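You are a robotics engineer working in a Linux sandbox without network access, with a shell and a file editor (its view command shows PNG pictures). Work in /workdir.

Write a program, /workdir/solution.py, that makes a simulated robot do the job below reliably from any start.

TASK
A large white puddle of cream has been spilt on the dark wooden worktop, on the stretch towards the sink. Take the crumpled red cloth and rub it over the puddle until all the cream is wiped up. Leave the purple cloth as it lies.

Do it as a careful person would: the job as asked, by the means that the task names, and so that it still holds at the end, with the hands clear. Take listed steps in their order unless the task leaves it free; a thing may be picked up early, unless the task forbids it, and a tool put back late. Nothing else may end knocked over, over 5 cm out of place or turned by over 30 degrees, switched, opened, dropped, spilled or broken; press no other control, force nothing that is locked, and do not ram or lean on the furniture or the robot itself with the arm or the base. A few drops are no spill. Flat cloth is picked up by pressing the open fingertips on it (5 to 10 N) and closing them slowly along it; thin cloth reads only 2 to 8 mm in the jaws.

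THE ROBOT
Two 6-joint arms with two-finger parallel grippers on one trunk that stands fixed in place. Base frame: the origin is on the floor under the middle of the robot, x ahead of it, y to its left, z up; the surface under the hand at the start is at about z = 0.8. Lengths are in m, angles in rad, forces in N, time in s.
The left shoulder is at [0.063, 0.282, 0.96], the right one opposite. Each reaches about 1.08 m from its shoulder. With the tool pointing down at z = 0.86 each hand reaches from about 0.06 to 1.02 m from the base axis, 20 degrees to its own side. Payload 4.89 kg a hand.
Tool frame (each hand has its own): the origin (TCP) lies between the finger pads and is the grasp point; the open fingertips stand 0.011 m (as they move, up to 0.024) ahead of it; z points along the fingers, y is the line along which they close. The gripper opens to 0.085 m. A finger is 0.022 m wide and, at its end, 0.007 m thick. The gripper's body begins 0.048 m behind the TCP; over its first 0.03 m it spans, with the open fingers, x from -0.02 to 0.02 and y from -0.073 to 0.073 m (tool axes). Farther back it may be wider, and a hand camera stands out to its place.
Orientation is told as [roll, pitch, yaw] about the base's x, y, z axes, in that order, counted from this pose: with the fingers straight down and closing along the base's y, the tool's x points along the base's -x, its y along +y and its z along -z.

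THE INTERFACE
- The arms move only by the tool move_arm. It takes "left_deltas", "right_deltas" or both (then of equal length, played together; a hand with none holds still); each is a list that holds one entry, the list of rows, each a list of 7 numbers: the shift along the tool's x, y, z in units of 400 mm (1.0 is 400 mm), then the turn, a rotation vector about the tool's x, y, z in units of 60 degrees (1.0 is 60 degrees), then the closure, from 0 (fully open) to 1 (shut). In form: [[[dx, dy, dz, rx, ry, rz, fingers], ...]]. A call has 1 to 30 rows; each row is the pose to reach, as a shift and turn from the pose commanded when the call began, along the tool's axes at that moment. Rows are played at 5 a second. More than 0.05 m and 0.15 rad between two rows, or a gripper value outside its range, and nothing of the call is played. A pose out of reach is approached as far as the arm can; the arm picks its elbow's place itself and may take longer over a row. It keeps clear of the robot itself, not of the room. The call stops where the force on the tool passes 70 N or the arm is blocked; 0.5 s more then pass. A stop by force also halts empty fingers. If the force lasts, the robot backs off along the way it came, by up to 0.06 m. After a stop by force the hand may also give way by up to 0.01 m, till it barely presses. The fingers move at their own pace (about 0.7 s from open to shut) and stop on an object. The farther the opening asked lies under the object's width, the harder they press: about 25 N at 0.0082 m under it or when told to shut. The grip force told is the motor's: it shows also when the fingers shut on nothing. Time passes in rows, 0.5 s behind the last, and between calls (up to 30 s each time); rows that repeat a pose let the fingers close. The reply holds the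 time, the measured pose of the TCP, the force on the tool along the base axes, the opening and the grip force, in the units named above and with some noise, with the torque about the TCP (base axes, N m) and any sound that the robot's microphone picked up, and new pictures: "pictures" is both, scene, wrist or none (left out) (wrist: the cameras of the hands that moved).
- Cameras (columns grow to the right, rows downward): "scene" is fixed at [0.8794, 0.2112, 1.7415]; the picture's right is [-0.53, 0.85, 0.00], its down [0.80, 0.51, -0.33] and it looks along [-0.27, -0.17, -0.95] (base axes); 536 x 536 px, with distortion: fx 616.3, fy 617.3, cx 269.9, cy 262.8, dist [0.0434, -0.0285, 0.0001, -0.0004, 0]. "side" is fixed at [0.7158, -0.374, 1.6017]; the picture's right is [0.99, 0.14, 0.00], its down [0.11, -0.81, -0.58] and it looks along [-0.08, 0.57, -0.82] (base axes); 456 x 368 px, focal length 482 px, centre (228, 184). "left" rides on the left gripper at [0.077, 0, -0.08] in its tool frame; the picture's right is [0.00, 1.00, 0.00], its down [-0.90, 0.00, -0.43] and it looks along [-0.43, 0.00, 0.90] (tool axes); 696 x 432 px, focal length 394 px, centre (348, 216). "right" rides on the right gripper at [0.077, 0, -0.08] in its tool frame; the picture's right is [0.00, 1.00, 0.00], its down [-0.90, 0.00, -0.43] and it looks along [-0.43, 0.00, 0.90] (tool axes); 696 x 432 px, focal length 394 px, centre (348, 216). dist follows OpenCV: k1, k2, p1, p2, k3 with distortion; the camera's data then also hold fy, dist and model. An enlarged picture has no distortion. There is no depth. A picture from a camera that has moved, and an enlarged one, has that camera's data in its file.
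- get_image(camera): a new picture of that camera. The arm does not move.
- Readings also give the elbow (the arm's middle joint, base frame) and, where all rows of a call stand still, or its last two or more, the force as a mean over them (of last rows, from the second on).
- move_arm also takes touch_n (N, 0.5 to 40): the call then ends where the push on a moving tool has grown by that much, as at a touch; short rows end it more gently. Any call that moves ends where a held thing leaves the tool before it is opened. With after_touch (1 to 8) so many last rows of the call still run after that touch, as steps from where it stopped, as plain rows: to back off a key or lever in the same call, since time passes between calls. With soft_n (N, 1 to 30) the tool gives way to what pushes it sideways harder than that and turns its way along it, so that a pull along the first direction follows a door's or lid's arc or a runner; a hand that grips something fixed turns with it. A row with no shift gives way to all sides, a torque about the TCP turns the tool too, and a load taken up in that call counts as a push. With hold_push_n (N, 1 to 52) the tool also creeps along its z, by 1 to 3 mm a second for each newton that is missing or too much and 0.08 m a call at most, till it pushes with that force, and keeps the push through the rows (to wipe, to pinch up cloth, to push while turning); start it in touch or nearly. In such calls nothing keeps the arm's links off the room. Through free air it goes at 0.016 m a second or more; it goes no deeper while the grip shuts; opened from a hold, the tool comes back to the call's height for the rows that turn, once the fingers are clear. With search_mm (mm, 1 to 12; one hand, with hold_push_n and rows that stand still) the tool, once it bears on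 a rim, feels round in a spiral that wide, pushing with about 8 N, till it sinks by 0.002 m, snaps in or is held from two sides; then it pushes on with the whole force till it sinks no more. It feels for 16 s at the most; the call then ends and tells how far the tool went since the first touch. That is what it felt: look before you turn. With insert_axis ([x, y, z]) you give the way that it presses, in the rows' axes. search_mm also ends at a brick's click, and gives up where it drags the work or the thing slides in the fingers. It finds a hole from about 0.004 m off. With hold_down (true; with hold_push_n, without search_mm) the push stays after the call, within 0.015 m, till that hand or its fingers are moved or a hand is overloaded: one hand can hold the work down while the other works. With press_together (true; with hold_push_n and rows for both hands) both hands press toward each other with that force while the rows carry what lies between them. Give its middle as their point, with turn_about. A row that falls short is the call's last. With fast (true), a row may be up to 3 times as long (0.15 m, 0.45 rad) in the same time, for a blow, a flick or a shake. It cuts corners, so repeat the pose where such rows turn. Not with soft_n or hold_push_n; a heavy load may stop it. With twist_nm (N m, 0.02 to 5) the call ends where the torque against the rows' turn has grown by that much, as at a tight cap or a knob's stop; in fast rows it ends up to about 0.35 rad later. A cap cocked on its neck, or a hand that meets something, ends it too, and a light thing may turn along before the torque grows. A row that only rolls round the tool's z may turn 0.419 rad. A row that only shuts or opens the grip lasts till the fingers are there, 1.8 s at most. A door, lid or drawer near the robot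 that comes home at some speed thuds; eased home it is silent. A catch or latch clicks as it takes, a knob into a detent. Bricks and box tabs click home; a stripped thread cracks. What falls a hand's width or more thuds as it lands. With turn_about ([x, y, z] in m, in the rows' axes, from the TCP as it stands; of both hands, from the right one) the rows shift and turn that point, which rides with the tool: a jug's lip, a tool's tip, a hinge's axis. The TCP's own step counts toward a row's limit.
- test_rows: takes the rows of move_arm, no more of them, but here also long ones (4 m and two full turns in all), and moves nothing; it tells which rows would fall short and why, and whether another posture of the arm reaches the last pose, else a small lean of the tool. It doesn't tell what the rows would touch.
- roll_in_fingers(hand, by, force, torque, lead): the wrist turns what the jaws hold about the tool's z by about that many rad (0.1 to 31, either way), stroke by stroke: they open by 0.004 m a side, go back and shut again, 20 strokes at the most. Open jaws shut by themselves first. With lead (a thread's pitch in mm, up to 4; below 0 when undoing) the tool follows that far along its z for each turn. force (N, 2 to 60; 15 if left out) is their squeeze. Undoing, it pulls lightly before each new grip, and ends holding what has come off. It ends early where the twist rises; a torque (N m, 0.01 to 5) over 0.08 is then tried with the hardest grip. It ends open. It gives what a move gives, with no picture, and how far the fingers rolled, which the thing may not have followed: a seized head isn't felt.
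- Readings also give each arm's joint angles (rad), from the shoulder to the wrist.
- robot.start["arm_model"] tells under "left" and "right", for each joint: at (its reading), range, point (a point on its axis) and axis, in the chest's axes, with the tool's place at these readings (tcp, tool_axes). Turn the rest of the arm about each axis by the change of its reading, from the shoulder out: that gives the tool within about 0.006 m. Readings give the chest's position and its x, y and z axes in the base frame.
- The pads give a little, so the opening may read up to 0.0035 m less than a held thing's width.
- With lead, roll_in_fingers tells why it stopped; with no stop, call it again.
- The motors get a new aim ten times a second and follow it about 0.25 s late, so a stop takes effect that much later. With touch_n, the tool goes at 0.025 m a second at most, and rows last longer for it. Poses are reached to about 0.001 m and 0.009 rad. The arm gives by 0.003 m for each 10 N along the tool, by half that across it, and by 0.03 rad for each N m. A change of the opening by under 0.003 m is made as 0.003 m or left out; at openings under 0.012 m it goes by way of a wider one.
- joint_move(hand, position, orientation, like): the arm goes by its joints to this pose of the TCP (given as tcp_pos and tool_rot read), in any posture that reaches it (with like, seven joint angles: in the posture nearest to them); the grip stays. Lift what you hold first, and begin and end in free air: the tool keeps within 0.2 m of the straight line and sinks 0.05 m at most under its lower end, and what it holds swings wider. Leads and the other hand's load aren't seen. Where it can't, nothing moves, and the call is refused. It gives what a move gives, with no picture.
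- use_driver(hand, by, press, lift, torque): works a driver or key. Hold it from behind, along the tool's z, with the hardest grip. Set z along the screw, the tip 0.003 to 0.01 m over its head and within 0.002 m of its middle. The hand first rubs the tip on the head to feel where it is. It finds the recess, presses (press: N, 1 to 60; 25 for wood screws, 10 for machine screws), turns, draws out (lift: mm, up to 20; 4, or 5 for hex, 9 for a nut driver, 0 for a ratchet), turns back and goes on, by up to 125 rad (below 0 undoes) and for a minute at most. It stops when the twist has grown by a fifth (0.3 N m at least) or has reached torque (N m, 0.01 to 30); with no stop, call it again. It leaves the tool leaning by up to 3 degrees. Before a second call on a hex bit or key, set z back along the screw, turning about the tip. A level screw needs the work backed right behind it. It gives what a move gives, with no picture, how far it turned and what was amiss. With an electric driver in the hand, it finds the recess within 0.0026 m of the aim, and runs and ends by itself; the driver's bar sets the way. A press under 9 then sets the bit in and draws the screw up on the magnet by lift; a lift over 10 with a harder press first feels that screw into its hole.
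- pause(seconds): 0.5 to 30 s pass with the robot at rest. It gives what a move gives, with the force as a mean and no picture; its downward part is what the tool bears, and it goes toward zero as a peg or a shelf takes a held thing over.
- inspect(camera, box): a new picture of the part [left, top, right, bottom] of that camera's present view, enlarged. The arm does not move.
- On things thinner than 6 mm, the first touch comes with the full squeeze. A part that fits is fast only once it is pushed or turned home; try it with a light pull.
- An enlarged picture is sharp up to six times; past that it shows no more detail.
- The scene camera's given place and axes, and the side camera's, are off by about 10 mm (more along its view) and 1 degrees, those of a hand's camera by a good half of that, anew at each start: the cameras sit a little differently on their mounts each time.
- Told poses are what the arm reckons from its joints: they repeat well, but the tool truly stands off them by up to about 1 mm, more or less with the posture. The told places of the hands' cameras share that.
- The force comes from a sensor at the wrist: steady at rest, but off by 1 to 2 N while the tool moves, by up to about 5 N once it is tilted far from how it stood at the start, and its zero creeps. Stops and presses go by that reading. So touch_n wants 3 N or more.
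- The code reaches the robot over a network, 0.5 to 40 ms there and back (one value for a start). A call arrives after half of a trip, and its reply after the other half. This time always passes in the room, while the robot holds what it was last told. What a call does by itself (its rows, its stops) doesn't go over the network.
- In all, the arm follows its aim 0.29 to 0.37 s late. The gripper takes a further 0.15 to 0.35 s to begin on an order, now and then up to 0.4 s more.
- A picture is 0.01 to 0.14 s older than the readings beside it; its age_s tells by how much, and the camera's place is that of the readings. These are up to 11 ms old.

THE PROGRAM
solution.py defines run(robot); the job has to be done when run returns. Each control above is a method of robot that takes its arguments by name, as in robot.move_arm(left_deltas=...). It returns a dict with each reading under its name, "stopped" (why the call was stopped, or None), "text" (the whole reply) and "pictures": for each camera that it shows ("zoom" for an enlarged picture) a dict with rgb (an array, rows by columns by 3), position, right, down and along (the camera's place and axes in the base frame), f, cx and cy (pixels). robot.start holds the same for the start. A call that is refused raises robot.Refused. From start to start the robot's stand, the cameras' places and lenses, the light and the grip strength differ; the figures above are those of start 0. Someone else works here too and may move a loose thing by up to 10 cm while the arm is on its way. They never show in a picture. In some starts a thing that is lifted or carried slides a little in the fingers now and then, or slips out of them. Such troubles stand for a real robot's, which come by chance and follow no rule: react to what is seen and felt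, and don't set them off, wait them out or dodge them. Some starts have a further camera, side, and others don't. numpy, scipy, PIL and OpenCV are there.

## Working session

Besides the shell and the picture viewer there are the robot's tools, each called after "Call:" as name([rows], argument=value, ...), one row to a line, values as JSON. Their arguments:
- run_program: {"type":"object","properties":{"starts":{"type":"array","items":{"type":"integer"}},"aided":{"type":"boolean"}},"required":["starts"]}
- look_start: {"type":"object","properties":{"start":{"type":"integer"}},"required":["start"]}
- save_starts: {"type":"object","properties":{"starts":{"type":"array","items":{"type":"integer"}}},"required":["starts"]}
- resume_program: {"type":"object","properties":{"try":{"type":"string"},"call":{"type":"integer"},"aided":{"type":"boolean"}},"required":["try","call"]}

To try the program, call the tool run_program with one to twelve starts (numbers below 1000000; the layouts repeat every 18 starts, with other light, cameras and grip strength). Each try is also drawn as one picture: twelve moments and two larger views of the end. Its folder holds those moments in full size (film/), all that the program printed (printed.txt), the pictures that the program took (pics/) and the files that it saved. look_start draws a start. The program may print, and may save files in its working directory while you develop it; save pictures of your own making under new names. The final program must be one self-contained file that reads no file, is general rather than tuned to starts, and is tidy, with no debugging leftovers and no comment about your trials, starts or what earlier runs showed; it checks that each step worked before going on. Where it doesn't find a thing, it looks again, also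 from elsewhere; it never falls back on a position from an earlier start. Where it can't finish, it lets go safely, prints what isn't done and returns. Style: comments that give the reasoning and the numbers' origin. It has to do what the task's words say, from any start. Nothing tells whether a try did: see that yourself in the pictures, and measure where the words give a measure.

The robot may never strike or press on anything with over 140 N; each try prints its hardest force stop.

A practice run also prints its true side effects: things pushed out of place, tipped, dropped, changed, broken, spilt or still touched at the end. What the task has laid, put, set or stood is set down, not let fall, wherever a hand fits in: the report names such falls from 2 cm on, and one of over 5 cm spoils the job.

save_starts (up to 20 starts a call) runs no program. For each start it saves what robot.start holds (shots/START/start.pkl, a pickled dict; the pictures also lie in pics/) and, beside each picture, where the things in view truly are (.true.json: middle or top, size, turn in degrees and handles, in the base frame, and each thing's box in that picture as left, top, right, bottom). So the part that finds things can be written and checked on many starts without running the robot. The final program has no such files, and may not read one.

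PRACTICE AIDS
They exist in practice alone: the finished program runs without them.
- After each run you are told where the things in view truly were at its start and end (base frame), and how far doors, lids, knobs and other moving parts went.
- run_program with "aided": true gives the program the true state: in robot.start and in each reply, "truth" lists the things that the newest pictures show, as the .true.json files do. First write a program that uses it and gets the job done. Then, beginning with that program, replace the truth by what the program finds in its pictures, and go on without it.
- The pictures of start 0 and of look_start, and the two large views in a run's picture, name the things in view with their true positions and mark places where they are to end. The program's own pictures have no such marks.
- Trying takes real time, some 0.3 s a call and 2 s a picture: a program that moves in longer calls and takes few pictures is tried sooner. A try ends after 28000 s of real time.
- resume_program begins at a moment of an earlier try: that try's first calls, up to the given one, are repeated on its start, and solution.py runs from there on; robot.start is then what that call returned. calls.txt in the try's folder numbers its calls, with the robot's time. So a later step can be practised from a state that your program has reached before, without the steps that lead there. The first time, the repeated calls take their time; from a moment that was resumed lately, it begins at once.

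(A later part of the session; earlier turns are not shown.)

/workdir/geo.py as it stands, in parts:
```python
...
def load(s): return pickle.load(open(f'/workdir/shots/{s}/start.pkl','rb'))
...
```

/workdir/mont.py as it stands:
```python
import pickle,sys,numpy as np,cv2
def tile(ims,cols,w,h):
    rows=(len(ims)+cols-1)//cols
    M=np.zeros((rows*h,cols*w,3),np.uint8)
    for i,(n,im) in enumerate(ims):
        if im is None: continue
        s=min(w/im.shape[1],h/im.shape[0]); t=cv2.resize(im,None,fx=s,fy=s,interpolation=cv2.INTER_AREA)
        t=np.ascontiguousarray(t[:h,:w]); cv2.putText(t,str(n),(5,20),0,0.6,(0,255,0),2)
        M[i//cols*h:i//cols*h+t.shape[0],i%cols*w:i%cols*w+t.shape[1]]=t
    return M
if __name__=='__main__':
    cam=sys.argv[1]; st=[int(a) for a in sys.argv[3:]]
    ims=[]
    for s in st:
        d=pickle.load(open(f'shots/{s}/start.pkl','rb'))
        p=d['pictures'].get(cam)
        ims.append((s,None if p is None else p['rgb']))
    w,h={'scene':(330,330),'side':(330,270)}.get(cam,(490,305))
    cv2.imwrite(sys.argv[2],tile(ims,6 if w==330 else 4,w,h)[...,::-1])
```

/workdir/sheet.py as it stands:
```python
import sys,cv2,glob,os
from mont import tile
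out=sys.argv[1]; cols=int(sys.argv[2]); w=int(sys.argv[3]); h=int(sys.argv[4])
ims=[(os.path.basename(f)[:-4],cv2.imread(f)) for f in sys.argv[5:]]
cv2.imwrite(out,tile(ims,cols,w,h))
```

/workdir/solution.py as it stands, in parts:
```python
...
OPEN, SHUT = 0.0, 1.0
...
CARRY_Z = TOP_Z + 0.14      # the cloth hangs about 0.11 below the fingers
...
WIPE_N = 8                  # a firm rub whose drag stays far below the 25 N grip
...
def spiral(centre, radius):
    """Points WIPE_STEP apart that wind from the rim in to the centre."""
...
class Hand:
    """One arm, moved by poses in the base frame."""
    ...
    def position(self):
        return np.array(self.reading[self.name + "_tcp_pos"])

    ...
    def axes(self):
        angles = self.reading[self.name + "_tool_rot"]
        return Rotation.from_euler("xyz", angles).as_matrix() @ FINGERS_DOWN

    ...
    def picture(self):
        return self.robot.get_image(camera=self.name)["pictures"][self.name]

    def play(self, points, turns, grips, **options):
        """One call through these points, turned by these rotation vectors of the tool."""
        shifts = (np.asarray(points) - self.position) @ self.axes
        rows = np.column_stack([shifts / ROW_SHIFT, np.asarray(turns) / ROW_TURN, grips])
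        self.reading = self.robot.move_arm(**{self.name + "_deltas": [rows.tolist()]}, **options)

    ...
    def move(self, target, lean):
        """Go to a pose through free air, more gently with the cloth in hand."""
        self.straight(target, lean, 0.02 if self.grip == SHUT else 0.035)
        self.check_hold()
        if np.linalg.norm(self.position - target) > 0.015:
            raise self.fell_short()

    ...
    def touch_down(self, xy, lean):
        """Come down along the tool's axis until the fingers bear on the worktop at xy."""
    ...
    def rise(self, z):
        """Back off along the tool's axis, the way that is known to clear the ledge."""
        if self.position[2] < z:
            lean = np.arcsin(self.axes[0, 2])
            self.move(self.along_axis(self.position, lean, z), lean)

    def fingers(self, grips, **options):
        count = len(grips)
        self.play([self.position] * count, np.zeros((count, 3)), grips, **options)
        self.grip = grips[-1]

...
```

Call:
run_program(starts=[100,101,108], aided=true)

```text
start 100: the program ran to its end; ended at 335 s after 135 calls; force stops 0; side effects: none; picture: runs/014_start100/film.png
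truly, at the start (base frame, m): red cleaning cloth middle [0.794, 0.159, 0.814], its own corners [[0.896, 0.186, 0.802], [0.815, 0.097, 0.805], [0.805, 0.096, 0.802], [0.891, 0.176, 0.802]], 29% lying open; purple cleaning cloth middle [0.693, 0.335, 0.815], its own corners [[0.78, 0.419, 0.81], [0.775, 0.267, 0.811], [0.773, 0.258, 0.802], [0.78, 0.418, 0.802]], 28% lying open
truly, at the end (base frame, m): red cleaning cloth middle [0.645, 0.007, 0.82], its own corners [[0.724, 0.047, 0.802], [0.662, 0.025, 0.826], [0.672, 0.034, 0.824], [0.706, 0.023, 0.802]], 16% lying open; purple cleaning cloth middle [0.693, 0.335, 0.815], its own corners [[0.78, 0.419, 0.81], [0.778, 0.249, 0.802], [0.777, 0.241, 0.802], [0.78, 0.418, 0.802]], 28% lying open
The left hand holds the cloth, 10 mm thick.
   [harness] dropping from left [0.749 0.164 0.937] t 24.9
Trying again: the cloth is not in the left hand.
The left hand holds the cloth, 18 mm thick.
   [harness] dropping from left [0.697 0.084 0.94 ] t 56.0
Trying again: the cloth is not in the left hand.
The right hand holds the cloth, 18 mm thick.
   [harness] dropping from right [ 0.682 -0.149  0.939] t 89.7
Trying again: the cloth is not in the right hand.
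The right hand holds the cloth, 18 mm thick.
   [harness] dropping from right [ 0.703 -0.295  0.836] t 125.8
Trying again: the cloth is not in the right hand.
The right hand holds the cloth, 20 mm thick.
   [harness] dropping from right [ 0.673 -0.232  0.937] t 203.1
Trying again: the cloth is not in the right hand.
The right hand holds the cloth, 20 mm thick.
Cream left to be seen: 0.0 cm2.
Done

start 101: the program ran to its end; ended at 485 s after 206 calls; force stops 5, the hardest at 70 N; side effects: none; picture: runs/014_start101/film.png
truly, at the start (base frame, m): red cleaning cloth middle [0.844, 0.209, 0.814], its own corners [[0.946, 0.236, 0.802], [0.865, 0.147, 0.805], [0.855, 0.146, 0.802], [0.941, 0.226, 0.802]], 29% lying open; purple cleaning cloth middle [0.743, 0.385, 0.815], its own corners [[0.83, 0.469, 0.81], [0.825, 0.317, 0.811], [0.824, 0.308, 0.802], [0.83, 0.468, 0.802]], 28% lying open
truly, at the end (base frame, m): red cleaning cloth middle [0.703, -0.1, 0.825], its own corners [[0.772, -0.111, 0.802], [0.749, -0.126, 0.814], [0.733, -0.112, 0.844], [0.757, -0.127, 0.802]], 12% lying open; purple cleaning cloth middle [0.743, 0.385, 0.815], its own corners [[0.83, 0.469, 0.81], [0.831, 0.299, 0.803], [0.827, 0.295, 0.802], [0.83, 0.468, 0.802]], 28% lying open
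The left hand holds the cloth, 14 mm thick.
   [harness] dropping from left [0.808 0.21  0.936] t 22.2
Trying again: the cloth is not in the left hand.
The left hand holds the cloth, 18 mm thick.
   [harness] dropping from left [0.747 0.134 0.94 ] t 53.1
Trying again: the cloth is not in the left hand.
The left hand holds the cloth, 20 mm thick.
The right hand holds the cloth, 20 mm thick.
   [harness] dropping from right [ 0.73  -0.097  0.94 ] t 119.7
Trying again: the cloth is not in the right hand.
The right hand holds the cloth, 20 mm thick.
   [harness] dropping from right [ 0.744 -0.249  0.833] t 157.3
Trying again: the cloth is not in the right hand.
The right hand holds the cloth, 19 mm thick.
Trying again: stopped in row 16 (right hand): the force on the tool passed its limit at 70 N (the readings are from after the stop); the commanded pose is now the measured one.
The right hand holds the cloth, 20 mm thick.
Trying again: stopped in row 17 (right hand): the force on the tool passed its limit at 70 N (the readings are from after the stop); the commanded pose is now the measured one.
The right hand holds the cloth, 19 mm thick.
Trying again: stopped in row 15 (right hand): the force on the tool passed its limit at 70 N (the readings are from after the stop); the commanded pose is now the measured one.
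The right hand holds the cloth, 19 mm thick.
Trying again: stopped in row 15 (right hand): the force on the tool passed its limit at 70 N (the readings are from after the stop); the commanded pose is now the measured one.
The right hand holds the cloth, 19 mm thick.
Not done: stopped in row 29 (right hand): the force on the tool passed its limit at 70 N (the readings are from after the stop); the commanded pose is now the measured one.

start 108: the program ran to its end; ended at 370 s after 198 calls; force stops 5, the hardest at 70 N; side effects: none; picture: runs/014_start108/film.png
truly, at the start (base frame, m): red cleaning cloth middle [0.844, 0.259, 0.814], its own corners [[0.946, 0.286, 0.802], [0.865, 0.197, 0.805], [0.855, 0.196, 0.802], [0.941, 0.276, 0.802]], 29% lying open; purple cleaning cloth middle [0.743, 0.435, 0.815], its own corners [[0.83, 0.519, 0.81], [0.825, 0.367, 0.811], [0.824, 0.358, 0.802], [0.83, 0.518, 0.802]], 28% lying open
truly, at the end (base frame, m): red cleaning cloth middle [0.748, -0.159, 0.826], its own corners [[0.8, -0.156, 0.802], [0.788, -0.154, 0.831], [0.784, -0.165, 0.839], [0.814, -0.182, 0.802]], 12% lying open; purple cleaning cloth middle [0.743, 0.435, 0.815], its own corners [[0.83, 0.519, 0.81], [0.829, 0.35, 0.803], [0.827, 0.343, 0.802], [0.83, 0.518, 0.802]], 28% lying open
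The left hand holds the cloth, 12 mm thick.
   [harness] dropping from left [0.797 0.265 0.935] t 22.8
Trying again: the cloth is not in the left hand.
The left hand holds the cloth, 18 mm thick.
   [harness] dropping from left [0.742 0.192 0.939] t 53.2
Trying again: the cloth is not in the left hand.
The left hand holds the cloth, 20 mm thick.
The right hand holds the cloth, 24 mm thick.
   [harness] dropping from right [ 0.737 -0.049  0.94 ] t 115.0
Trying again: the cloth is not in the right hand.
The right hand holds the cloth, 21 mm thick.
   [harness] dropping from right [ 0.751 -0.201  0.835] t 150.7
Trying again: the cloth is not in the right hand.
The right hand holds the cloth, 21 mm thick.
Trying again: stopped in row 20 (right hand): the force on the tool passed its limit at 70 N (the readings are from after the stop); the commanded pose is now the measured one.
The right hand holds the cloth, 20 mm thick.
Trying again: stopped in row 14 (right hand): the force on the tool passed its limit at 70 N (the readings are from after the stop); the commanded pose is now the measured one.
The right hand holds the cloth, 20 mm thick.
Trying again: stopped in row 17 (right hand): the force on the tool passed its limit at 70 N (the readings are from after the stop); the commanded pose is now the measured one.
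The right hand holds the cloth, 20 mm thick.
Trying again: stopped in row 14 (right hand): the force on the tool passed its limit at 70 N (the readings are from after the stop); the commanded pose is now the measured one.
The right hand holds the cloth, 20 mm thick.
Not done: stopped in row 20 (right hand): the force on the tool passed its limit at 70 N (the readings are from after the stop); the commanded pose is now the measured one.
```

```bash
cd /workdir && cp sol_v2.py solution.py && cat runs/014_start108/calls.txt | sed -n '78,198p' | tr '\n' ';' ; echo; python3 - <<'EOF'
import json,glob,numpy as np
for run in ['014_start108','014_start100','013_start106','013_start108']:
    print(run)
    for f in sorted(glob.glob(f'runs/{run}/pics/*right.json')):
        j=json.load(open(f)); p=np.array(j['position'])
        if p[2]<0.93: print('  ',f.split('/')[-1],p.round(3),np.round(j['along'],2))
EOF
```

```text
78 129.9 s get_image;79 131.4 s move_arm;80 134.7 s move_arm;81 134.7 s get_image;82 140.5 s move_arm;83 142.3 s move_arm;84 142.3 s get_image;85 143.3 s move_arm;86 144.7 s move_arm;87 147.2 s move_arm;88 147.2 s get_image;89 150.7 s move_arm;90 154.7 s move_arm;91 156.3 s move_arm;92 159.1 s move_arm;93 162.7 s move_arm;94 163.5 s move_arm;95 166.1 s move_arm;96 166.1 s get_image;97 168.6 s move_arm;98 168.6 s get_image;99 170.0 s move_arm;100 173.6 s move_arm;101 173.6 s get_image;102 179.8 s move_arm;103 181.6 s move_arm;104 181.7 s get_image;105 183.9 s move_arm;106 185.3 s move_arm;107 188.2 s move_arm;108 188.3 s get_image;109 194.7 s move_arm;110 199.2 s move_arm;111 200.4 s move_arm;112 203.2 s move_arm;113 206.4 s move_arm;114 207.8 s move_arm;115 210.4 s move_arm;116 210.5 s get_image;117 213.1 s move_arm;118 213.1 s get_image;119 214.6 s move_arm;120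 218.2 s move_arm;121 218.2 s get_image;122 224.2 s move_arm;123 226.1 s move_arm;124 226.1 s get_image;125 227.9 s move_arm;126 229.4 s move_arm;127 232.5 s move_arm;128 232.5 s get_image;129 235.8 s move_arm;130 236.9 s move_arm;131 240.0 s move_arm;132 243.2 s move_arm;133 244.6 s move_arm;134 247.0 s move_arm;135 247.0 s get_image;136 249.2 s move_arm;137 249.2 s get_image;138 250.1 s move_arm;139 250.1 s get_image;140 251.5 s move_arm;141 255.1 s move_arm;142 255.1 s get_image;143 260.9 s move_arm;144 262.7 s move_arm;145 262.7 s get_image;146 264.9 s move_arm;147 266.3 s move_arm;148 269.4 s move_arm;149 269.4 s get_image;150 273.2 s move_arm;151 274.4 s move_arm;152 277.5 s move_arm;153 280.7 s move_arm;154 282.1 s move_arm;155 284.5 s move_arm;156 284.5 s get_image;157 287.1 s move_arm;158 287.1 s get_image;159 287.9 s move_arm;160 287.9 s get_image;161 289.4 s move_arm;162 293.0 s move_arm;163 293.0 s get_image;164 299.2 s move_arm;165 301.0 s move_arm;166 301.1 s get_image;167 303.3 s move_arm;168 304.7 s move_arm;169 307.7 s move_arm;170 307.7 s get_image;171 311.0 s move_arm;172 312.2 s move_arm;173 315.1 s move_arm;174 318.3 s move_arm;175 319.7 s move_arm;176 321.9 s move_arm;177 321.9 s get_image;178 325.1 s move_arm;179 325.1 s get_image;180 326.8 s move_arm;181 326.8 s get_image;182 328.3 s move_arm;183 332.0 s move_arm;184 332.0 s get_image;185 337.8 s move_arm;186 339.6 s move_arm;187 339.6 s get_image;188 342.6 s move_arm;189 344.1 s move_arm;190 347.1 s move_arm;191 347.1 s get_image;192 353.5 s move_arm;193 358.0 s move_arm;194 359.2 s move_arm;195 362.1 s move_arm;196 365.3 s move_arm;197 366.7 s move_arm;198 369.5 s move_arm;
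014_start108
   080_right.json [0.618 0.122 0.902] [ 0.43  0.   -0.9 ]
   098_right.json [ 0.651 -0.05   0.902] [ 0.43  0.   -0.9 ]
   106_right.json [ 0.649 -0.049  0.909] [ 0.54  0.   -0.84]
   121_right.json [ 0.671 -0.197  0.893] [ 0.43  0.   -0.9 ]
   129_right.json [ 0.65  -0.048  0.899] [ 0.53 -0.01 -0.85]
   144_right.json [ 0.674 -0.158  0.89 ] [ 0.43  0.   -0.9 ]
   152_right.json [ 0.65  -0.049  0.895] [ 0.54 -0.   -0.84]
   167_right.json [ 0.637 -0.2    0.891] [ 0.43  0.   -0.9 ]
   175_right.json [ 0.65  -0.048  0.895] [ 0.54 -0.   -0.84]
   190_right.json [ 0.691 -0.197  0.89 ] [ 0.43  0.   -0.9 ]
   198_right.json [ 0.65  -0.049  0.895] [ 0.54  0.   -0.84]
   213_right.json [ 0.635 -0.199  0.891] [ 0.43  0.   -0.9 ]
   221_right.json [ 0.65  -0.049  0.895] [ 0.54  0.   -0.84]
014_start100
   057_right.json [0.614 0.079 0.901] [ 0.43  0.   -0.9 ]
   077_right.json [ 0.614 -0.136  0.901] [ 0.43  0.   -0.9 ]
   085_right.json [ 0.599 -0.149  0.913] [ 0.5   0.   -0.87]
   100_right.json [ 0.628 -0.284  0.893] [ 0.43 -0.   -0.9 ]
   109_right.json [ 0.599 -0.15   0.902] [ 0.5   0.01 -0.87]
   131_right.json [ 0.599 -0.223  0.904] [ 0.44 -0.01 -0.9 ]
013_start106
   041_right.json [0.628 0.065 0.903] [ 0.43  0.   -0.9 ]
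   050_right.json [ 0.662 -0.112  0.916] [ 0.44  0.   -0.9 ]
013_start108
   037_right.json [0.616 0.129 0.899] [ 0.43 -0.   -0.9 ]
   046_right.json [ 0.649 -0.049  0.908] [ 0.54  0.   -0.84]
```

View /workdir/runs/014_start108/film.png

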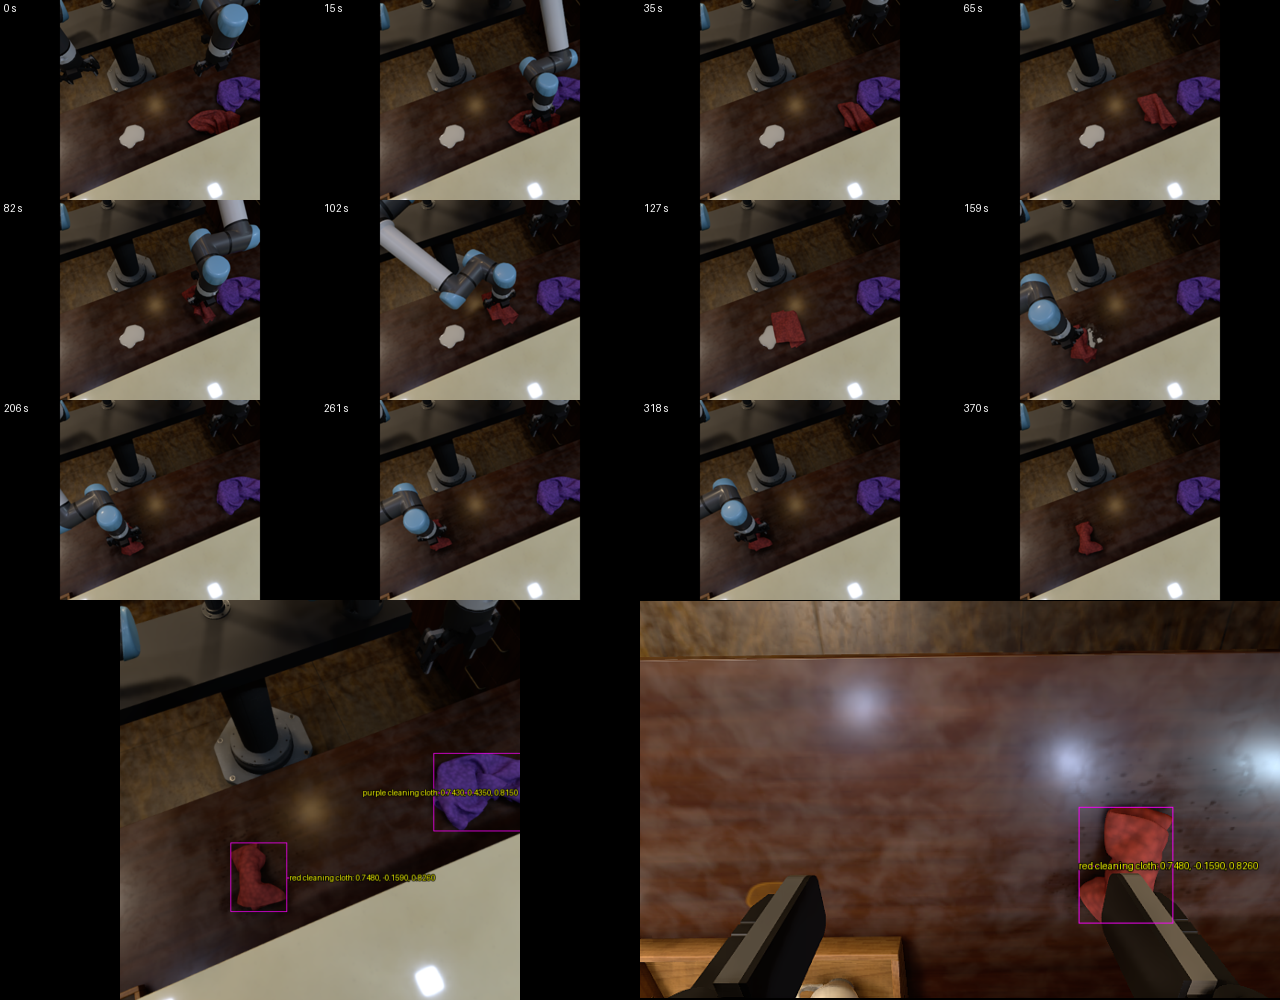

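```bash
cd /workdir && P=runs/014_start108/pics && ls $P | grep right.png | tr '\n' ' ' && python3 sheet.py v/b.png 3 640 400 $P/080_right.png $P/098_right.png $P/106_right.png $P/121_right.png $P/129_right.png $P/144_right.png $P/152_right.png $P/167_right.png $P/175_right.png; P=runs/014_start100/pics; python3 sheet.py v/c.png 2 800 500 $(ls $P/*zoom.png)
```

```text
000_right.png 006_right.png 074_right.png 076_right.png 080_right.png 084_right.png 094_right.png 098_right.png 102_right.png 106_right.png 118_right.png 121_right.png 125_right.png 129_right.png 141_right.png 144_right.png 148_right.png 152_right.png 162_right.png 164_right.png 167_right.png 171_right.png 175_right.png 185_right.png 187_right.png 190_right.png 194_right.png 198_right.png 208_right.png 210_right.png 213_right.png 217_right.png 221_right.png 
```

View /workdir/v/b.png

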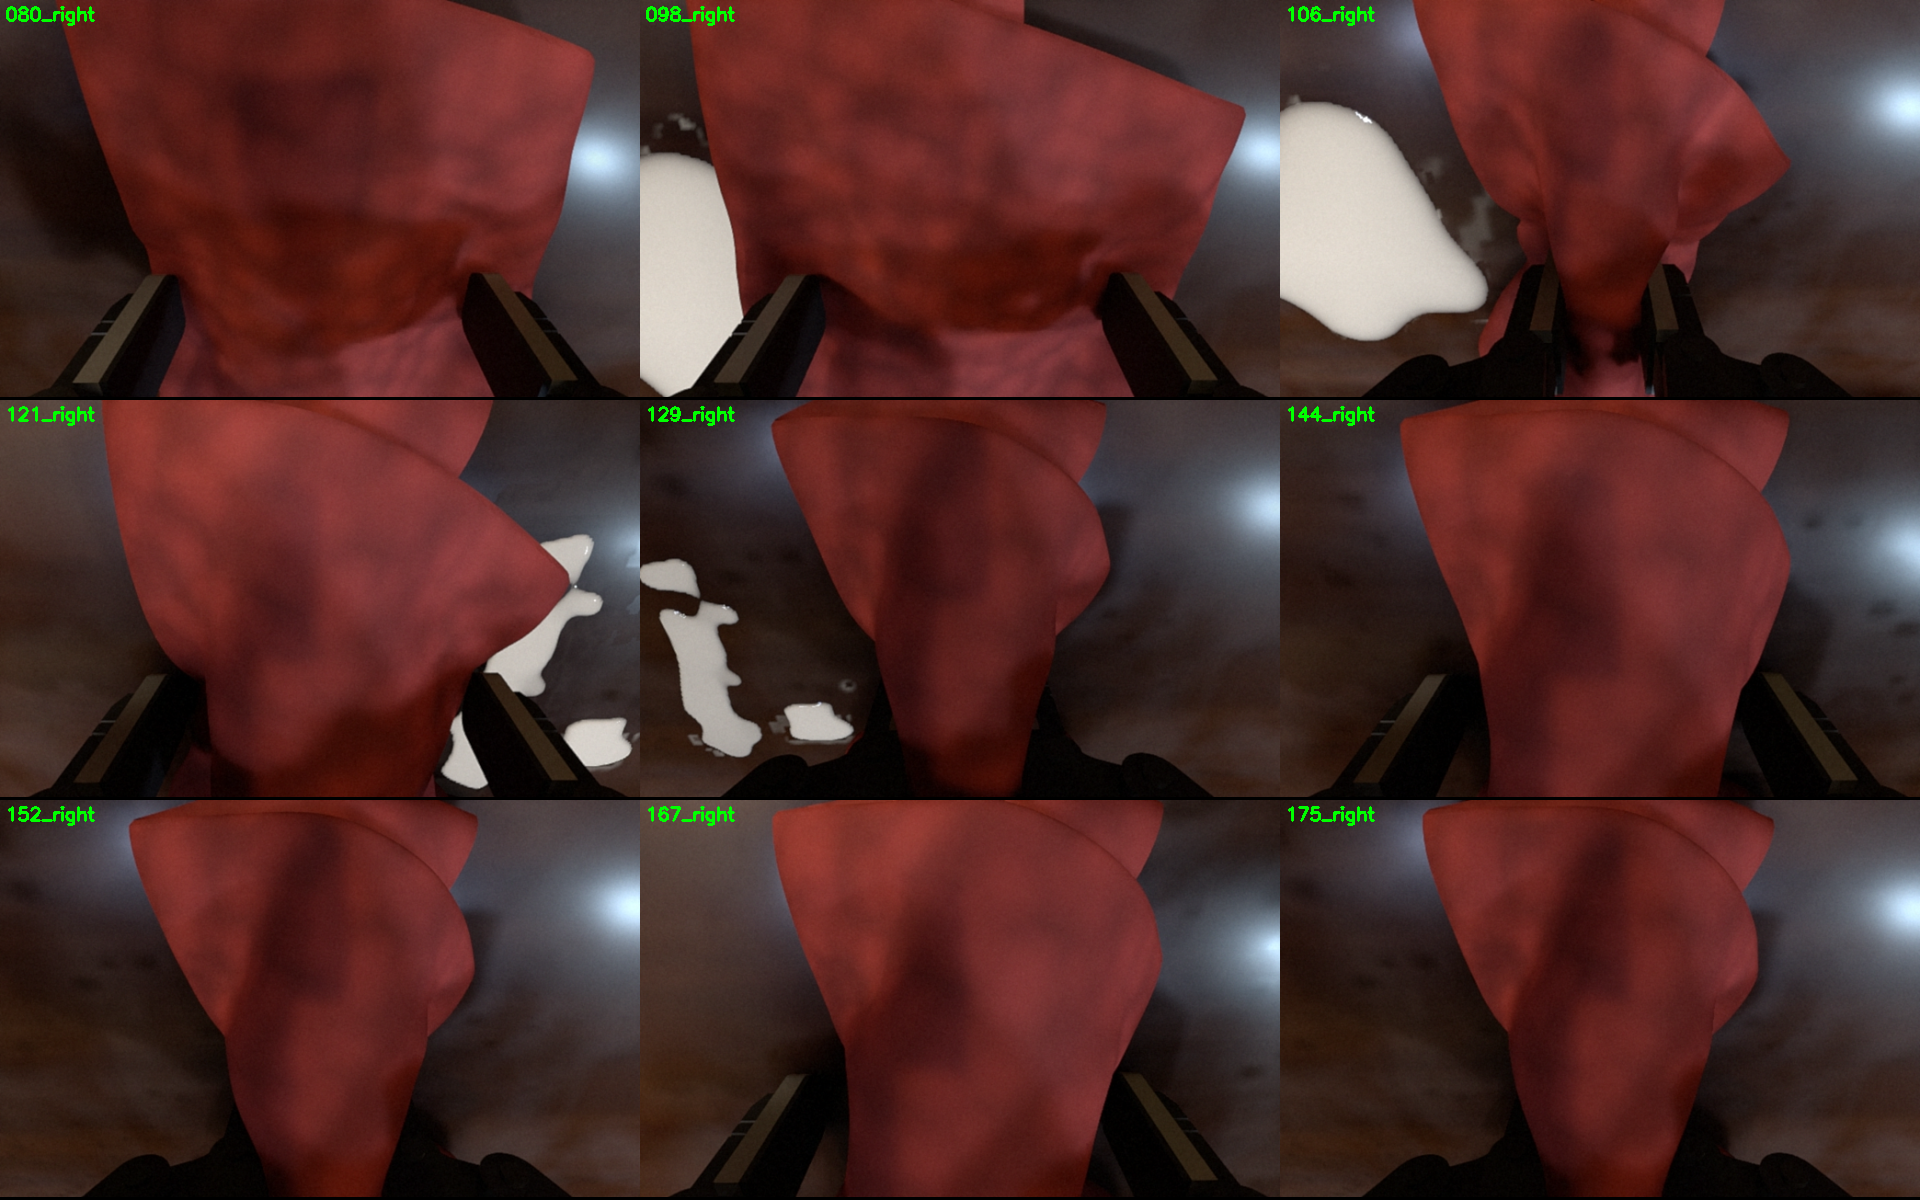

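View /workdir/v/c.png

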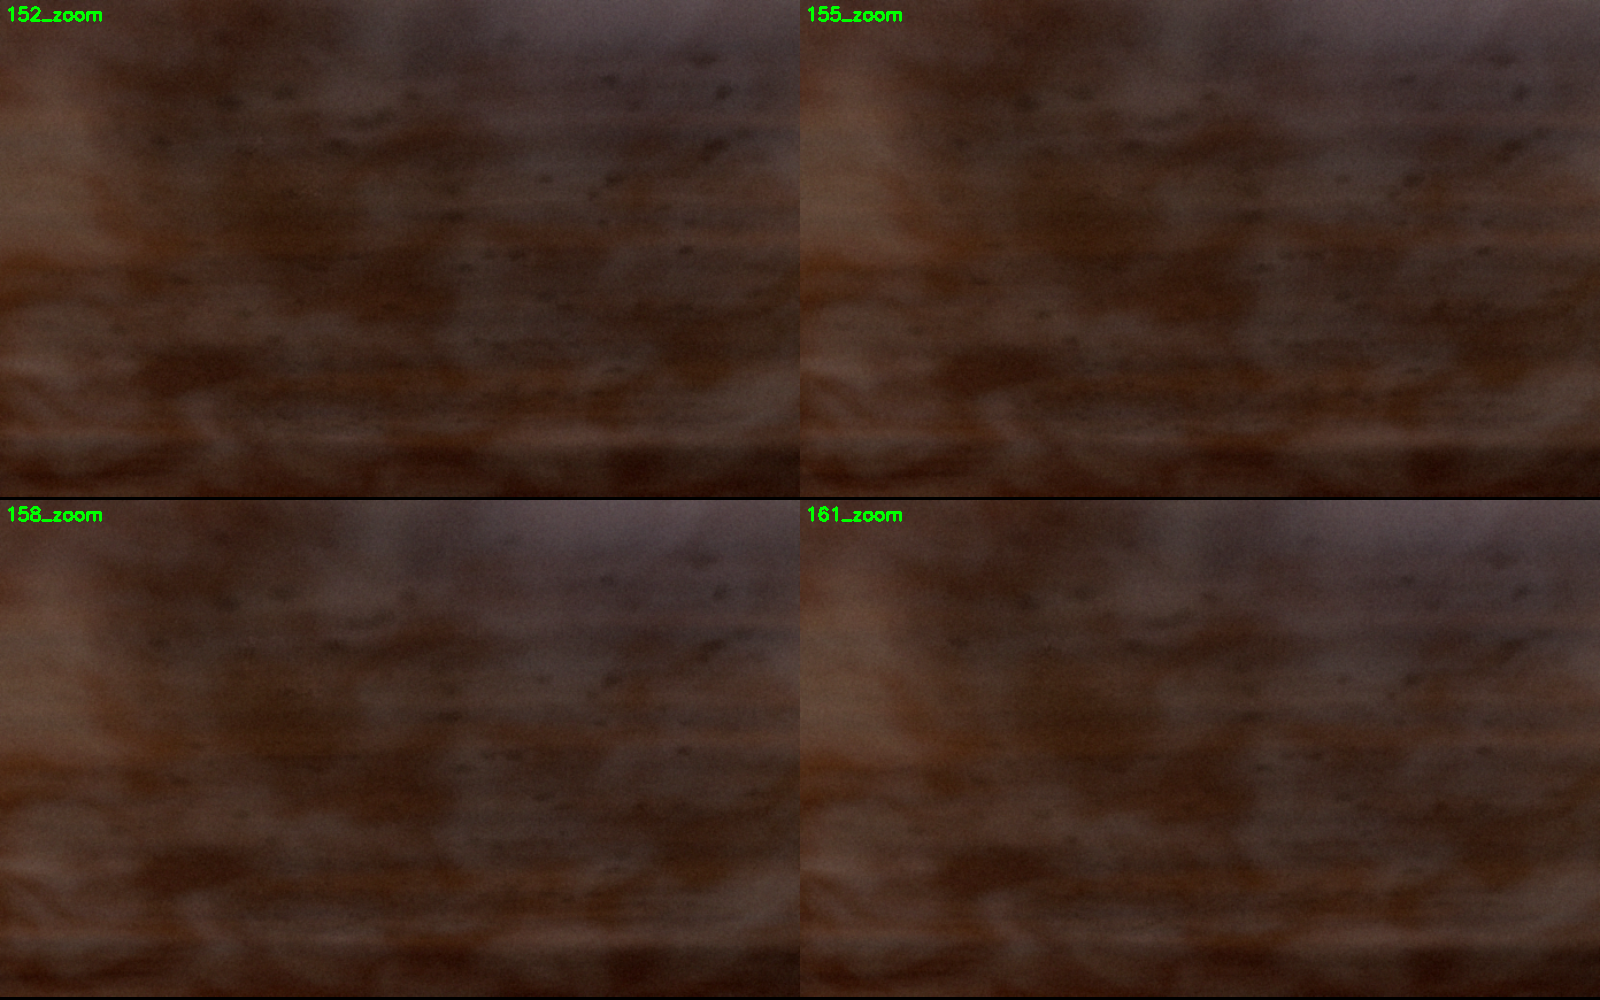

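```bash
cd /workdir && cat t1.py; cat runs/011_start3/printed.txt | head -40; python3 - <<'EOF'
import pickle
s=pickle.load(open('shots/0/start.pkl','rb'))
print(s['arm_model']['right'])
print(s.keys())
EOF
python3 - <<'EOF'
import json,glob,numpy as np
from scipy.spatial.transform import Rotation as R
for run in sorted(glob.glob('runs/01[234]*')):
    out=[]
    for f in sorted(glob.glob(f'{run}/pics/*right.json')):
        j=json.load(open(f)); p=np.array(j['position'])
        if p[2]<0.93:
            lean=np.arcsin(j['along'][0])-np.arcsin(0.43)
            out.append('%.3f/%.2f'%(p[2]-0.08*np.cos(lean)+0.077*np.sin(lean),lean))
    print(run,out)
EOF
```

```text
def run(robot):
    h=Hand(robot,'right'); h.grip=SHUT
    def f(w):
        r=h.reading; print(r['clock'],'err',np.round(h.position[:2]-w,4),'z',h.position[2],r['right_tool_rot'],r['right_ft_force'],r['right_torque'],h.opening,r['right_gripper_force'],r['stopped'])
    path=spiral(np.array((0.7400000095367432, -0.12999999523162842)),0.0609276257455349+0.02)[::-1][:28]
    f(path[0])
    def go(part,n=WIPE_N):
        m=len(part)
        h.play(np.column_stack([part,np.full(m,h.position[2])]),np.zeros((m,3)),np.ones(m),hold_push_n=n,insert_axis=(-h.axes[2]).tolist()); f(part[-1])
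    go(path); print(h.reading['text'])
    r=robot.pause(seconds=1); print(r['right_ft_force'],r['right_tcp_pos'])
173.1 err [-0.0007 -0.    ] z 0.8254 [-0.002, -0.113, -0.001] [0.2, -0.2, 1.9] [-0.05, 0.1, 0.03] 0.0173 26.2 stopped in row 13 (right hand): the force on the tool changed by as much as was asked; the commanded pose now lies on the row's line, as far along as the tool got
179.4 err [ 0.0018 -0.0014] z 0.8253 [0.0, -0.118, -0.001] [2.7, -2.8, 6.3] [0.0, 0.02, 0.04] 0.0173 26.2 None
clock: 179.4
left_tcp_pos: [0.5499, 0.3598, 1.0993]
left_tool_rot: [0.0, 0.002, 0.0]
left_ft_force: [-0.4, -0.5, 0.3]
left_torque: [0.07, -0.04, 0.01]
left_opening: 0.0851
left_gripper_force: 0.1
left_joint angles: [-0.152, -0.033, 0.0, 1.714, 1.679, 1.571, -0.152]
left_elbow: [0.0472, 0.4111, 1.385]
right_tcp_pos: [0.69, -0.1496, 0.8253]
right_tool_rot: [0.0, -0.118, -0.001]
right_ft_force: [2.7, -2.8, 6.3]
right_torque: [0.0, 0.02, 0.04]
right_opening: 0.0173
right_gripper_force: 26.2
right_joint angles: [0.218, 0.618, 0.0, 1.651, 2.386, 1.597, 0.218]
right_elbow: [0.2992, -0.36, 1.306]
right joints allow a turn about the tool's z of: [2.793, -3.142]
chest position: [-0.0001, -0.0001, 0.96]
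chest axes: [[1.0, 0.0, 0.0001], [0.0, 1.0, 0.0], [-0.0001, 0.0, 1.0]]
[2.9, -2.9, 6.5] [0.6898, -0.1493, 0.8252]
{'at': [0.21886, 0.05306, 0.0, 1.62036, 1.67517, 1.56992, 0.21956], 'range': [[-2.96706, 2.96706], [-1.65806, 1.95477], [0.0, 0.0], [0.03491, 2.86234], [-1.15192, 4.76475], [-2.96706, 2.96706], [-3.05433, 3.05433]], 'point': [[0.06, -0.42, 0.0], [0.0301, -0.2853, 0.0], [0.0301, -0.2853, 0.0], [0.0805, -0.4083, 0.4244], [0.4612, -0.3236, 0.3842], [0.4336, -0.1997, 0.3842], [0.5313, -0.1778, 0.2844]], 'axis': [[0.0, 0.0, 1.0], [-0.217, 0.9762, 0.0], [0.0, 0.0, 0.0], [-0.217, 0.9762, 0.0], [0.217, -0.9762, 0.0], [-0.9762, -0.217, -0.0016], [0.0014, 0.0012, -1.0]], 'slides': [False, False, False, False, False, False, False], 'tcp': [0.5315, -0.1777, 0.1423], 'tool_axes': [[-1.0, 0.0007, -0.0014], [0.0007, 1.0, 0.0012], [0.0014, 0.0012, -1.0]]}
dict_keys(['stopped', 'text', 'clock', 'left_tcp_pos', 'left_tool_rot', 'left_ft_force', 'left_torque', 'left_opening', 'left_gripper_force', 'left_joint angles', 'left_elbow', 'right_tcp_pos', 'right_tool_rot', 'right_ft_force', 'right_torque', 'right_opening', 'right_gripper_force', 'right_joint angles', 'right_elbow', 'chest position', 'chest axes', 'pictures', 'arm_model'])
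runs/012_start100 ['0.820/0.04', '0.834/0.08']
runs/012_start101 ['0.824/0.00', '0.844/0.04']
runs/012_start102 ['0.823/0.00', '0.838/0.16']
runs/013_start103 ['0.819/-0.00', '0.835/0.04']
runs/013_start104 ['0.819/0.00', '0.834/0.08']
runs/013_start105 ['0.825/0.00', '0.844/0.00']
runs/013_start106 ['0.823/0.00', '0.837/0.01']
runs/013_start107 ['0.818/-0.00', '0.832/0.08']
runs/013_start108 ['0.819/-0.00', '0.838/0.13']
runs/013_start109 ['0.817/0.00', '0.832/0.05']
runs/013_start110 ['0.822/0.00', '0.837/-0.00']
runs/013_start111 ['0.825/-0.00', '0.840/0.04']
runs/014_start100 ['0.821/0.00', '0.821/0.00', '0.840/0.08', '0.813/0.00', '0.828/0.08', '0.824/0.01']
runs/014_start101 ['0.814/-0.00', '0.819/0.00', '0.838/0.03', '0.810/0.00', '0.826/0.03', '0.811/0.00', '0.827/0.03', '0.811/0.00', '0.824/0.03', '0.810/-0.00', '0.825/0.04', '0.811/-0.00', '0.824/0.03']
runs/014_start108 ['0.822/0.00', '0.822/0.00', '0.839/0.12', '0.813/-0.00', '0.829/0.12', '0.811/0.00', '0.825/0.12', '0.811/-0.00', '0.825/0.12', '0.811/0.00', '0.825/0.12', '0.811/-0.00', '0.825/0.12']
```

```bash
cd /workdir && cat > t3.py <<'EOF'

def run(robot):
    h=Hand(robot,'right'); h.grip=SHUT
    def f(w):
        r=h.reading; print(r['clock'],'err',np.round(h.position[:2]-w,4),'z',h.position[2],r['right_tool_rot'],r['right_ft_force'],r['right_torque'],h.opening,r['right_gripper_force'],r['stopped'])
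    c=h.position[:2]-[0,0.081]
    inward=spiral(c,0.081)
    f(inward[0])
    def fixed(part,z):
        m=len(part)
        h.play(np.column_stack([part,np.full(m,z)]),np.zeros((m,3)),np.ones(m)); f(part[-1])
    def go(part,n=WIPE_N):
        m=len(part)
        h.play(np.column_stack([part,np.full(m,h.position[2])]),np.zeros((m,3)),np.ones(m),hold_push_n=n,insert_axis=(-h.axes[2]).tolist()); f(part[-1])
    print("fixed height")
    for part in np.array_split(inward,6): fixed(part,0.829)
    h.rise(CARRY_Z); h.move([0.7,0.1,CARRY_Z],0.12)
    robot.get_image(camera='scene'); h.picture()
    h.move([*inward[0],CARRY_Z],0.12); h.touch_down(inward[0],0.12); f(inward[0])
    print("push, short calls")
    for k in range(0,36,2):
        go(inward[k:k+2])
        if h.reading['stopped']: break
EOF
cat sol_v2.py t3.py > solution.py
```

```text
(no output)
```

Call:
resume_program(try="014_start108", call=108, aided=true)

```text
start 108: the program ran to its end; ended at 232 s after 31 calls; force stops 0; side effects: red cloth is still touched; picture: runs/015_start108/film.png
truly, at the start (base frame, m): red cleaning cloth middle [0.844, 0.259, 0.814], its own corners [[0.946, 0.286, 0.802], [0.865, 0.197, 0.805], [0.855, 0.196, 0.802], [0.941, 0.276, 0.802]], 29% lying open; purple cleaning cloth middle [0.743, 0.435, 0.815], its own corners [[0.83, 0.519, 0.81], [0.825, 0.367, 0.811], [0.824, 0.358, 0.802], [0.83, 0.518, 0.802]], 28% lying open
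truly, at the end (base frame, m): red cleaning cloth middle [0.785, -0.133, 0.823], its own corners [[0.846, -0.116, 0.802], [0.826, -0.124, 0.832], [0.825, -0.136, 0.839], [0.843, -0.141, 0.802]], 11% lying open; purple cleaning cloth middle [0.743, 0.435, 0.815], its own corners [[0.83, 0.519, 0.81], [0.829, 0.35, 0.803], [0.827, 0.343, 0.802], [0.83, 0.518, 0.802]], 28% lying open; used white teacup middle [0.95, -0.55, 0.836], turned -130.0 degrees
truly, parts that move: crockery cupboard left door turns from 0 (shut) to 95 (open) degrees: 0 at the start, 0 to 0 on the way, 0 at the end
1, -0.01] 0.0212 17.8 None
203.1 err [0.0003 0.0007] z 0.8289 [-0.002, -0.122, -0.004] [1.5, -0.5, 0.5] [0.08, 0.15, -0.02] 0.0212 17.5 None
214.4 err [-0.0003 -0.0002] z 0.8279 [-0.007, -0.119, -0.007] [-0.1, 0.2, 1.2] [0.01, -0.04, -0.04] 0.0212 17.8 stopped in row 12 (right hand): the force on the tool changed by as much as was asked; the commanded pose now lies on the row's line, as far along as the tool got
push, short calls
215.4 err [0.0003 0.    ] z 0.8269 [-0.005, -0.124, -0.007] [2.4, 0.4, 5.2] [0.08, 0.03, -0.03] 0.0212 17.8 None
216.4 err [0.001  0.0008] z 0.8267 [-0.002, -0.124, -0.009] [2.3, 1.6, 6.0] [0.08, -0.02, -0.03] 0.0212 18.1 None
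217.4 err [-0.0008  0.0004] z 0.8267 [-0.002, -0.122, -0.007] [1.4, 3.2, 6.4] [0.08, 0.11, -0.05] 0.0216 18.9 None
218.4 err [-0.0003  0.0003] z 0.8264 [0.0, -0.122, -0.007] [1.0, 2.6, 7.2] [0.22, 0.15, -0.01] 0.0216 18.4 None
219.4 err [-0.0011  0.    ] z 0.8261 [-0.002, -0.119, -0.007] [-1.7, 2.5, 7.3] [0.15, 0.09, -0.02] 0.0216 18.9 None
220.4 err [ 0.0001 -0.0011] z 0.8254 [-0.005, -0.117, -0.005] [-4.5, 0.5, 7.5] [0.05, 0.05, 0.01] 0.0212 18.9 None
221.4 err [-0.0005 -0.0003] z 0.8254 [-0.007, -0.117, -0.007] [-3.7, -1.5, 7.6] [-0.04, 0.11, 0.0] 0.0212 18.2 None
222.4 err [ 0.0008 -0.0006] z 0.8256 [-0.007, -0.119, -0.007] [-2.9, -3.2, 7.3] [0.03, 0.12, 0.01] 0.0212 17.8 None
223.4 err [ 0.0001 -0.0009] z 0.8256 [-0.009, -0.12, -0.007] [-0.9, -4.5, 6.9] [0.07, 0.03, 0.03] 0.0212 18.1 None
224.4 err [0.0012 0.0002] z 0.8255 [-0.009, -0.122, -0.007] [1.9, -3.1, 7.2] [-0.08, 0.08, -0.01] 0.0212 17.8 None
225.4 err [-0.0001  0.    ] z 0.8254 [-0.007, -0.126, -0.007] [3.2, -1.9, 6.4] [0.08, 0.04, -0.01] 0.0212 18.5 None
226.4 err [0.0008 0.0014] z 0.8254 [-0.005, -0.126, -0.007] [3.6, 0.3, 6.1] [0.07, 0.06, -0.02] 0.0212 18.1 None
227.4 err [-0.0003  0.0004] z 0.8254 [-0.002, -0.124, -0.007] [2.6, 2.5, 5.9] [0.12, 0.05, -0.03] 0.0212 18.0 None
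228.4 err [-0.0014  0.0016] z 0.8253 [-0.002, -0.122, -0.007] [0.8, 4.0, 7.1] [0.12, 0.11, -0.03] 0.0212 18.0 None
229.4 err [-0.0008 -0.0008] z 0.8252 [-0.002, -0.117, -0.007] [-2.7, 3.5, 8.0] [0.09, 0.18, -0.05] 0.0212 18.3 None
230.4 err [-0.0003 -0.0005] z 0.8253 [-0.004, -0.117, -0.007] [-3.7, 0.5, 8.4] [0.08, 0.24, 0.0] 0.0212 18.1 None
231.4 err [ 0.0003 -0.0014] z 0.8255 [-0.007, -0.119, -0.005] [-3.2, -3.2, 7.2] [0.1, 0.1, 0.04] 0.0212 18.1 None
232.4 err [ 0.0009 -0.0009] z 0.8255 [-0.009, -0.121, -0.007] [-1.7, -3.9, 7.0] [0.04, 0.08, 0.04] 0.0212 17.5 None
```

```bash
cd /workdir && cp sol_v2.py solution.py; head -9 runs/015_start108/printed.txt; P=runs/015_start108/pics; ls $P | tail -8; python3 sheet.py v/b.png 3 640 480 runs/014_start108/film/07*.png $(ls $P/*scene.png | tail -1) $(ls $P/*right.png | tail -1)
```

```text
188.3 err [ 0. -0.] z 0.829 [-0.003, -0.119, -0.003] [0.3, 0.1, 0.7] [0.04, 0.03, -0.05] 0.0212 17.9 None
fixed height
190.9 err [-0.0001  0.    ] z 0.829 [-0.003, -0.119, -0.003] [0.0, 0.2, -0.3] [0.01, 0.09, -0.03] 0.0212 18.1 None
193.5 err [-0.0003 -0.    ] z 0.8286 [-0.003, -0.119, -0.003] [0.2, -0.6, 0.1] [0.04, 0.05, -0.04] 0.0212 18.2 None
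195.9 err [-0.0001  0.0001] z 0.8289 [-0.002, -0.119, -0.003] [-0.5, 0.6, 0.6] [0.08, -0.02, -0.02] 0.0212 17.5 None
198.3 err [ 0.0001 -0.0002] z 0.8295 [-0.003, -0.119, -0.003] [0.4, -0.4, 0.0] [0.06, 0.1, -0.01] 0.0212 17.9 None
200.7 err [ 0.0003 -0.0006] z 0.8291 [-0.002, -0.122, -0.004] [-0.6, -0.8, -0.1] [0.08, -0.01, -0.01] 0.0212 17.8 None
203.1 err [0.0003 0.0007] z 0.8289 [-0.002, -0.122, -0.004] [1.5, -0.5, 0.5] [0.08, 0.15, -0.02] 0.0212 17.5 None
214.4 err [-0.0003 -0.0002] z 0.8279 [-0.007, -0.119, -0.007] [-0.1, 0.2, 1.2] [0.01, -0.04, -0.04] 0.0212 17.8 stopped in row 12 (right hand): the force on the tool changed by as much as was asked; the commanded pose now lies on the row's line, as far along as the tool got
133_right.json
133_right.png
144_scene.json
144_scene.png
145_right.json
145_right.png
```

View /workdir/v/b.png

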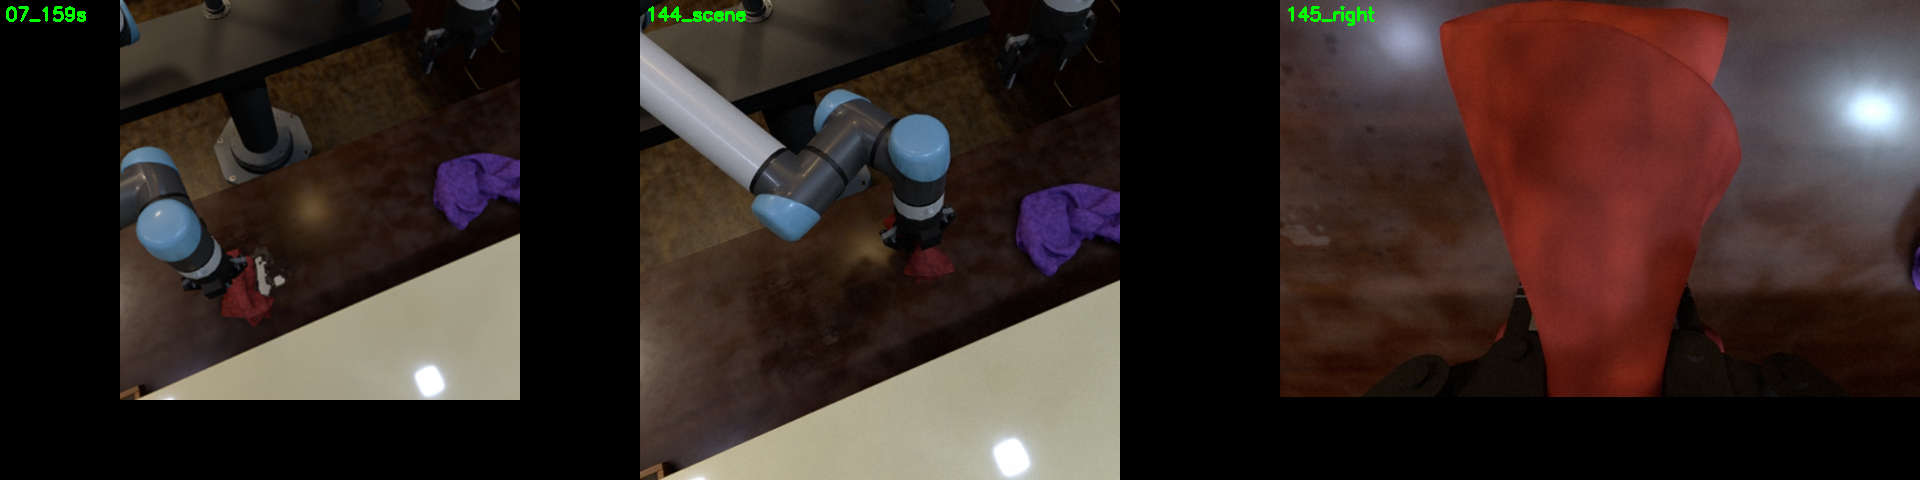

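```bash
cd /workdir && cat > t3.py <<'EOF'

def run(robot):
    h=Hand(robot,'right'); h.grip=SHUT
    def f(w):
        r=h.reading; print(r['clock'],'err',np.round(h.position[:2]-w,4),'z',h.position[2],r['right_ft_force'],h.opening,(r['stopped'] or '')[:75])
    c=h.position[:2]-[0,0.081]
    inward=spiral(c,0.081); both=np.vstack([inward,inward[::-1]])
    def fixed(part):
        m=len(part); dz=(h.reading['right_ft_force'][2]-WIPE_N)*0.0003
        h.play(np.column_stack([part,np.full(m,h.position[2]+dz)]),np.zeros((m,3)),np.ones(m)); f(part[-1])
    def go(part,n=WIPE_N):
        m=len(part)
        h.play(np.column_stack([part,np.full(m,h.position[2])]),np.zeros((m,3)),np.ones(m),hold_push_n=n,insert_axis=(-h.axes[2]).tolist()); f(part[-1])
    def level():
        h.fingers([SHUT]*5,hold_push_n=WIPE_N); f(h.position[:2])
    print("own loop"); level()
    for part in np.array_split(both,11): fixed(part)
    print("push, 8 rows")
    for part in np.array_split(both,14): go(part)
    print("push, 14 rows")
    for part in np.array_split(both,8): go(part)
    print("push, 28 rows")
    for part in np.array_split(both,4):
        go(part)
        if h.reading['stopped']: print(h.reading['text'][:900]); break
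EOF
cat sol_v2.py t3.py > solution.py
```

```text
(no output)
```

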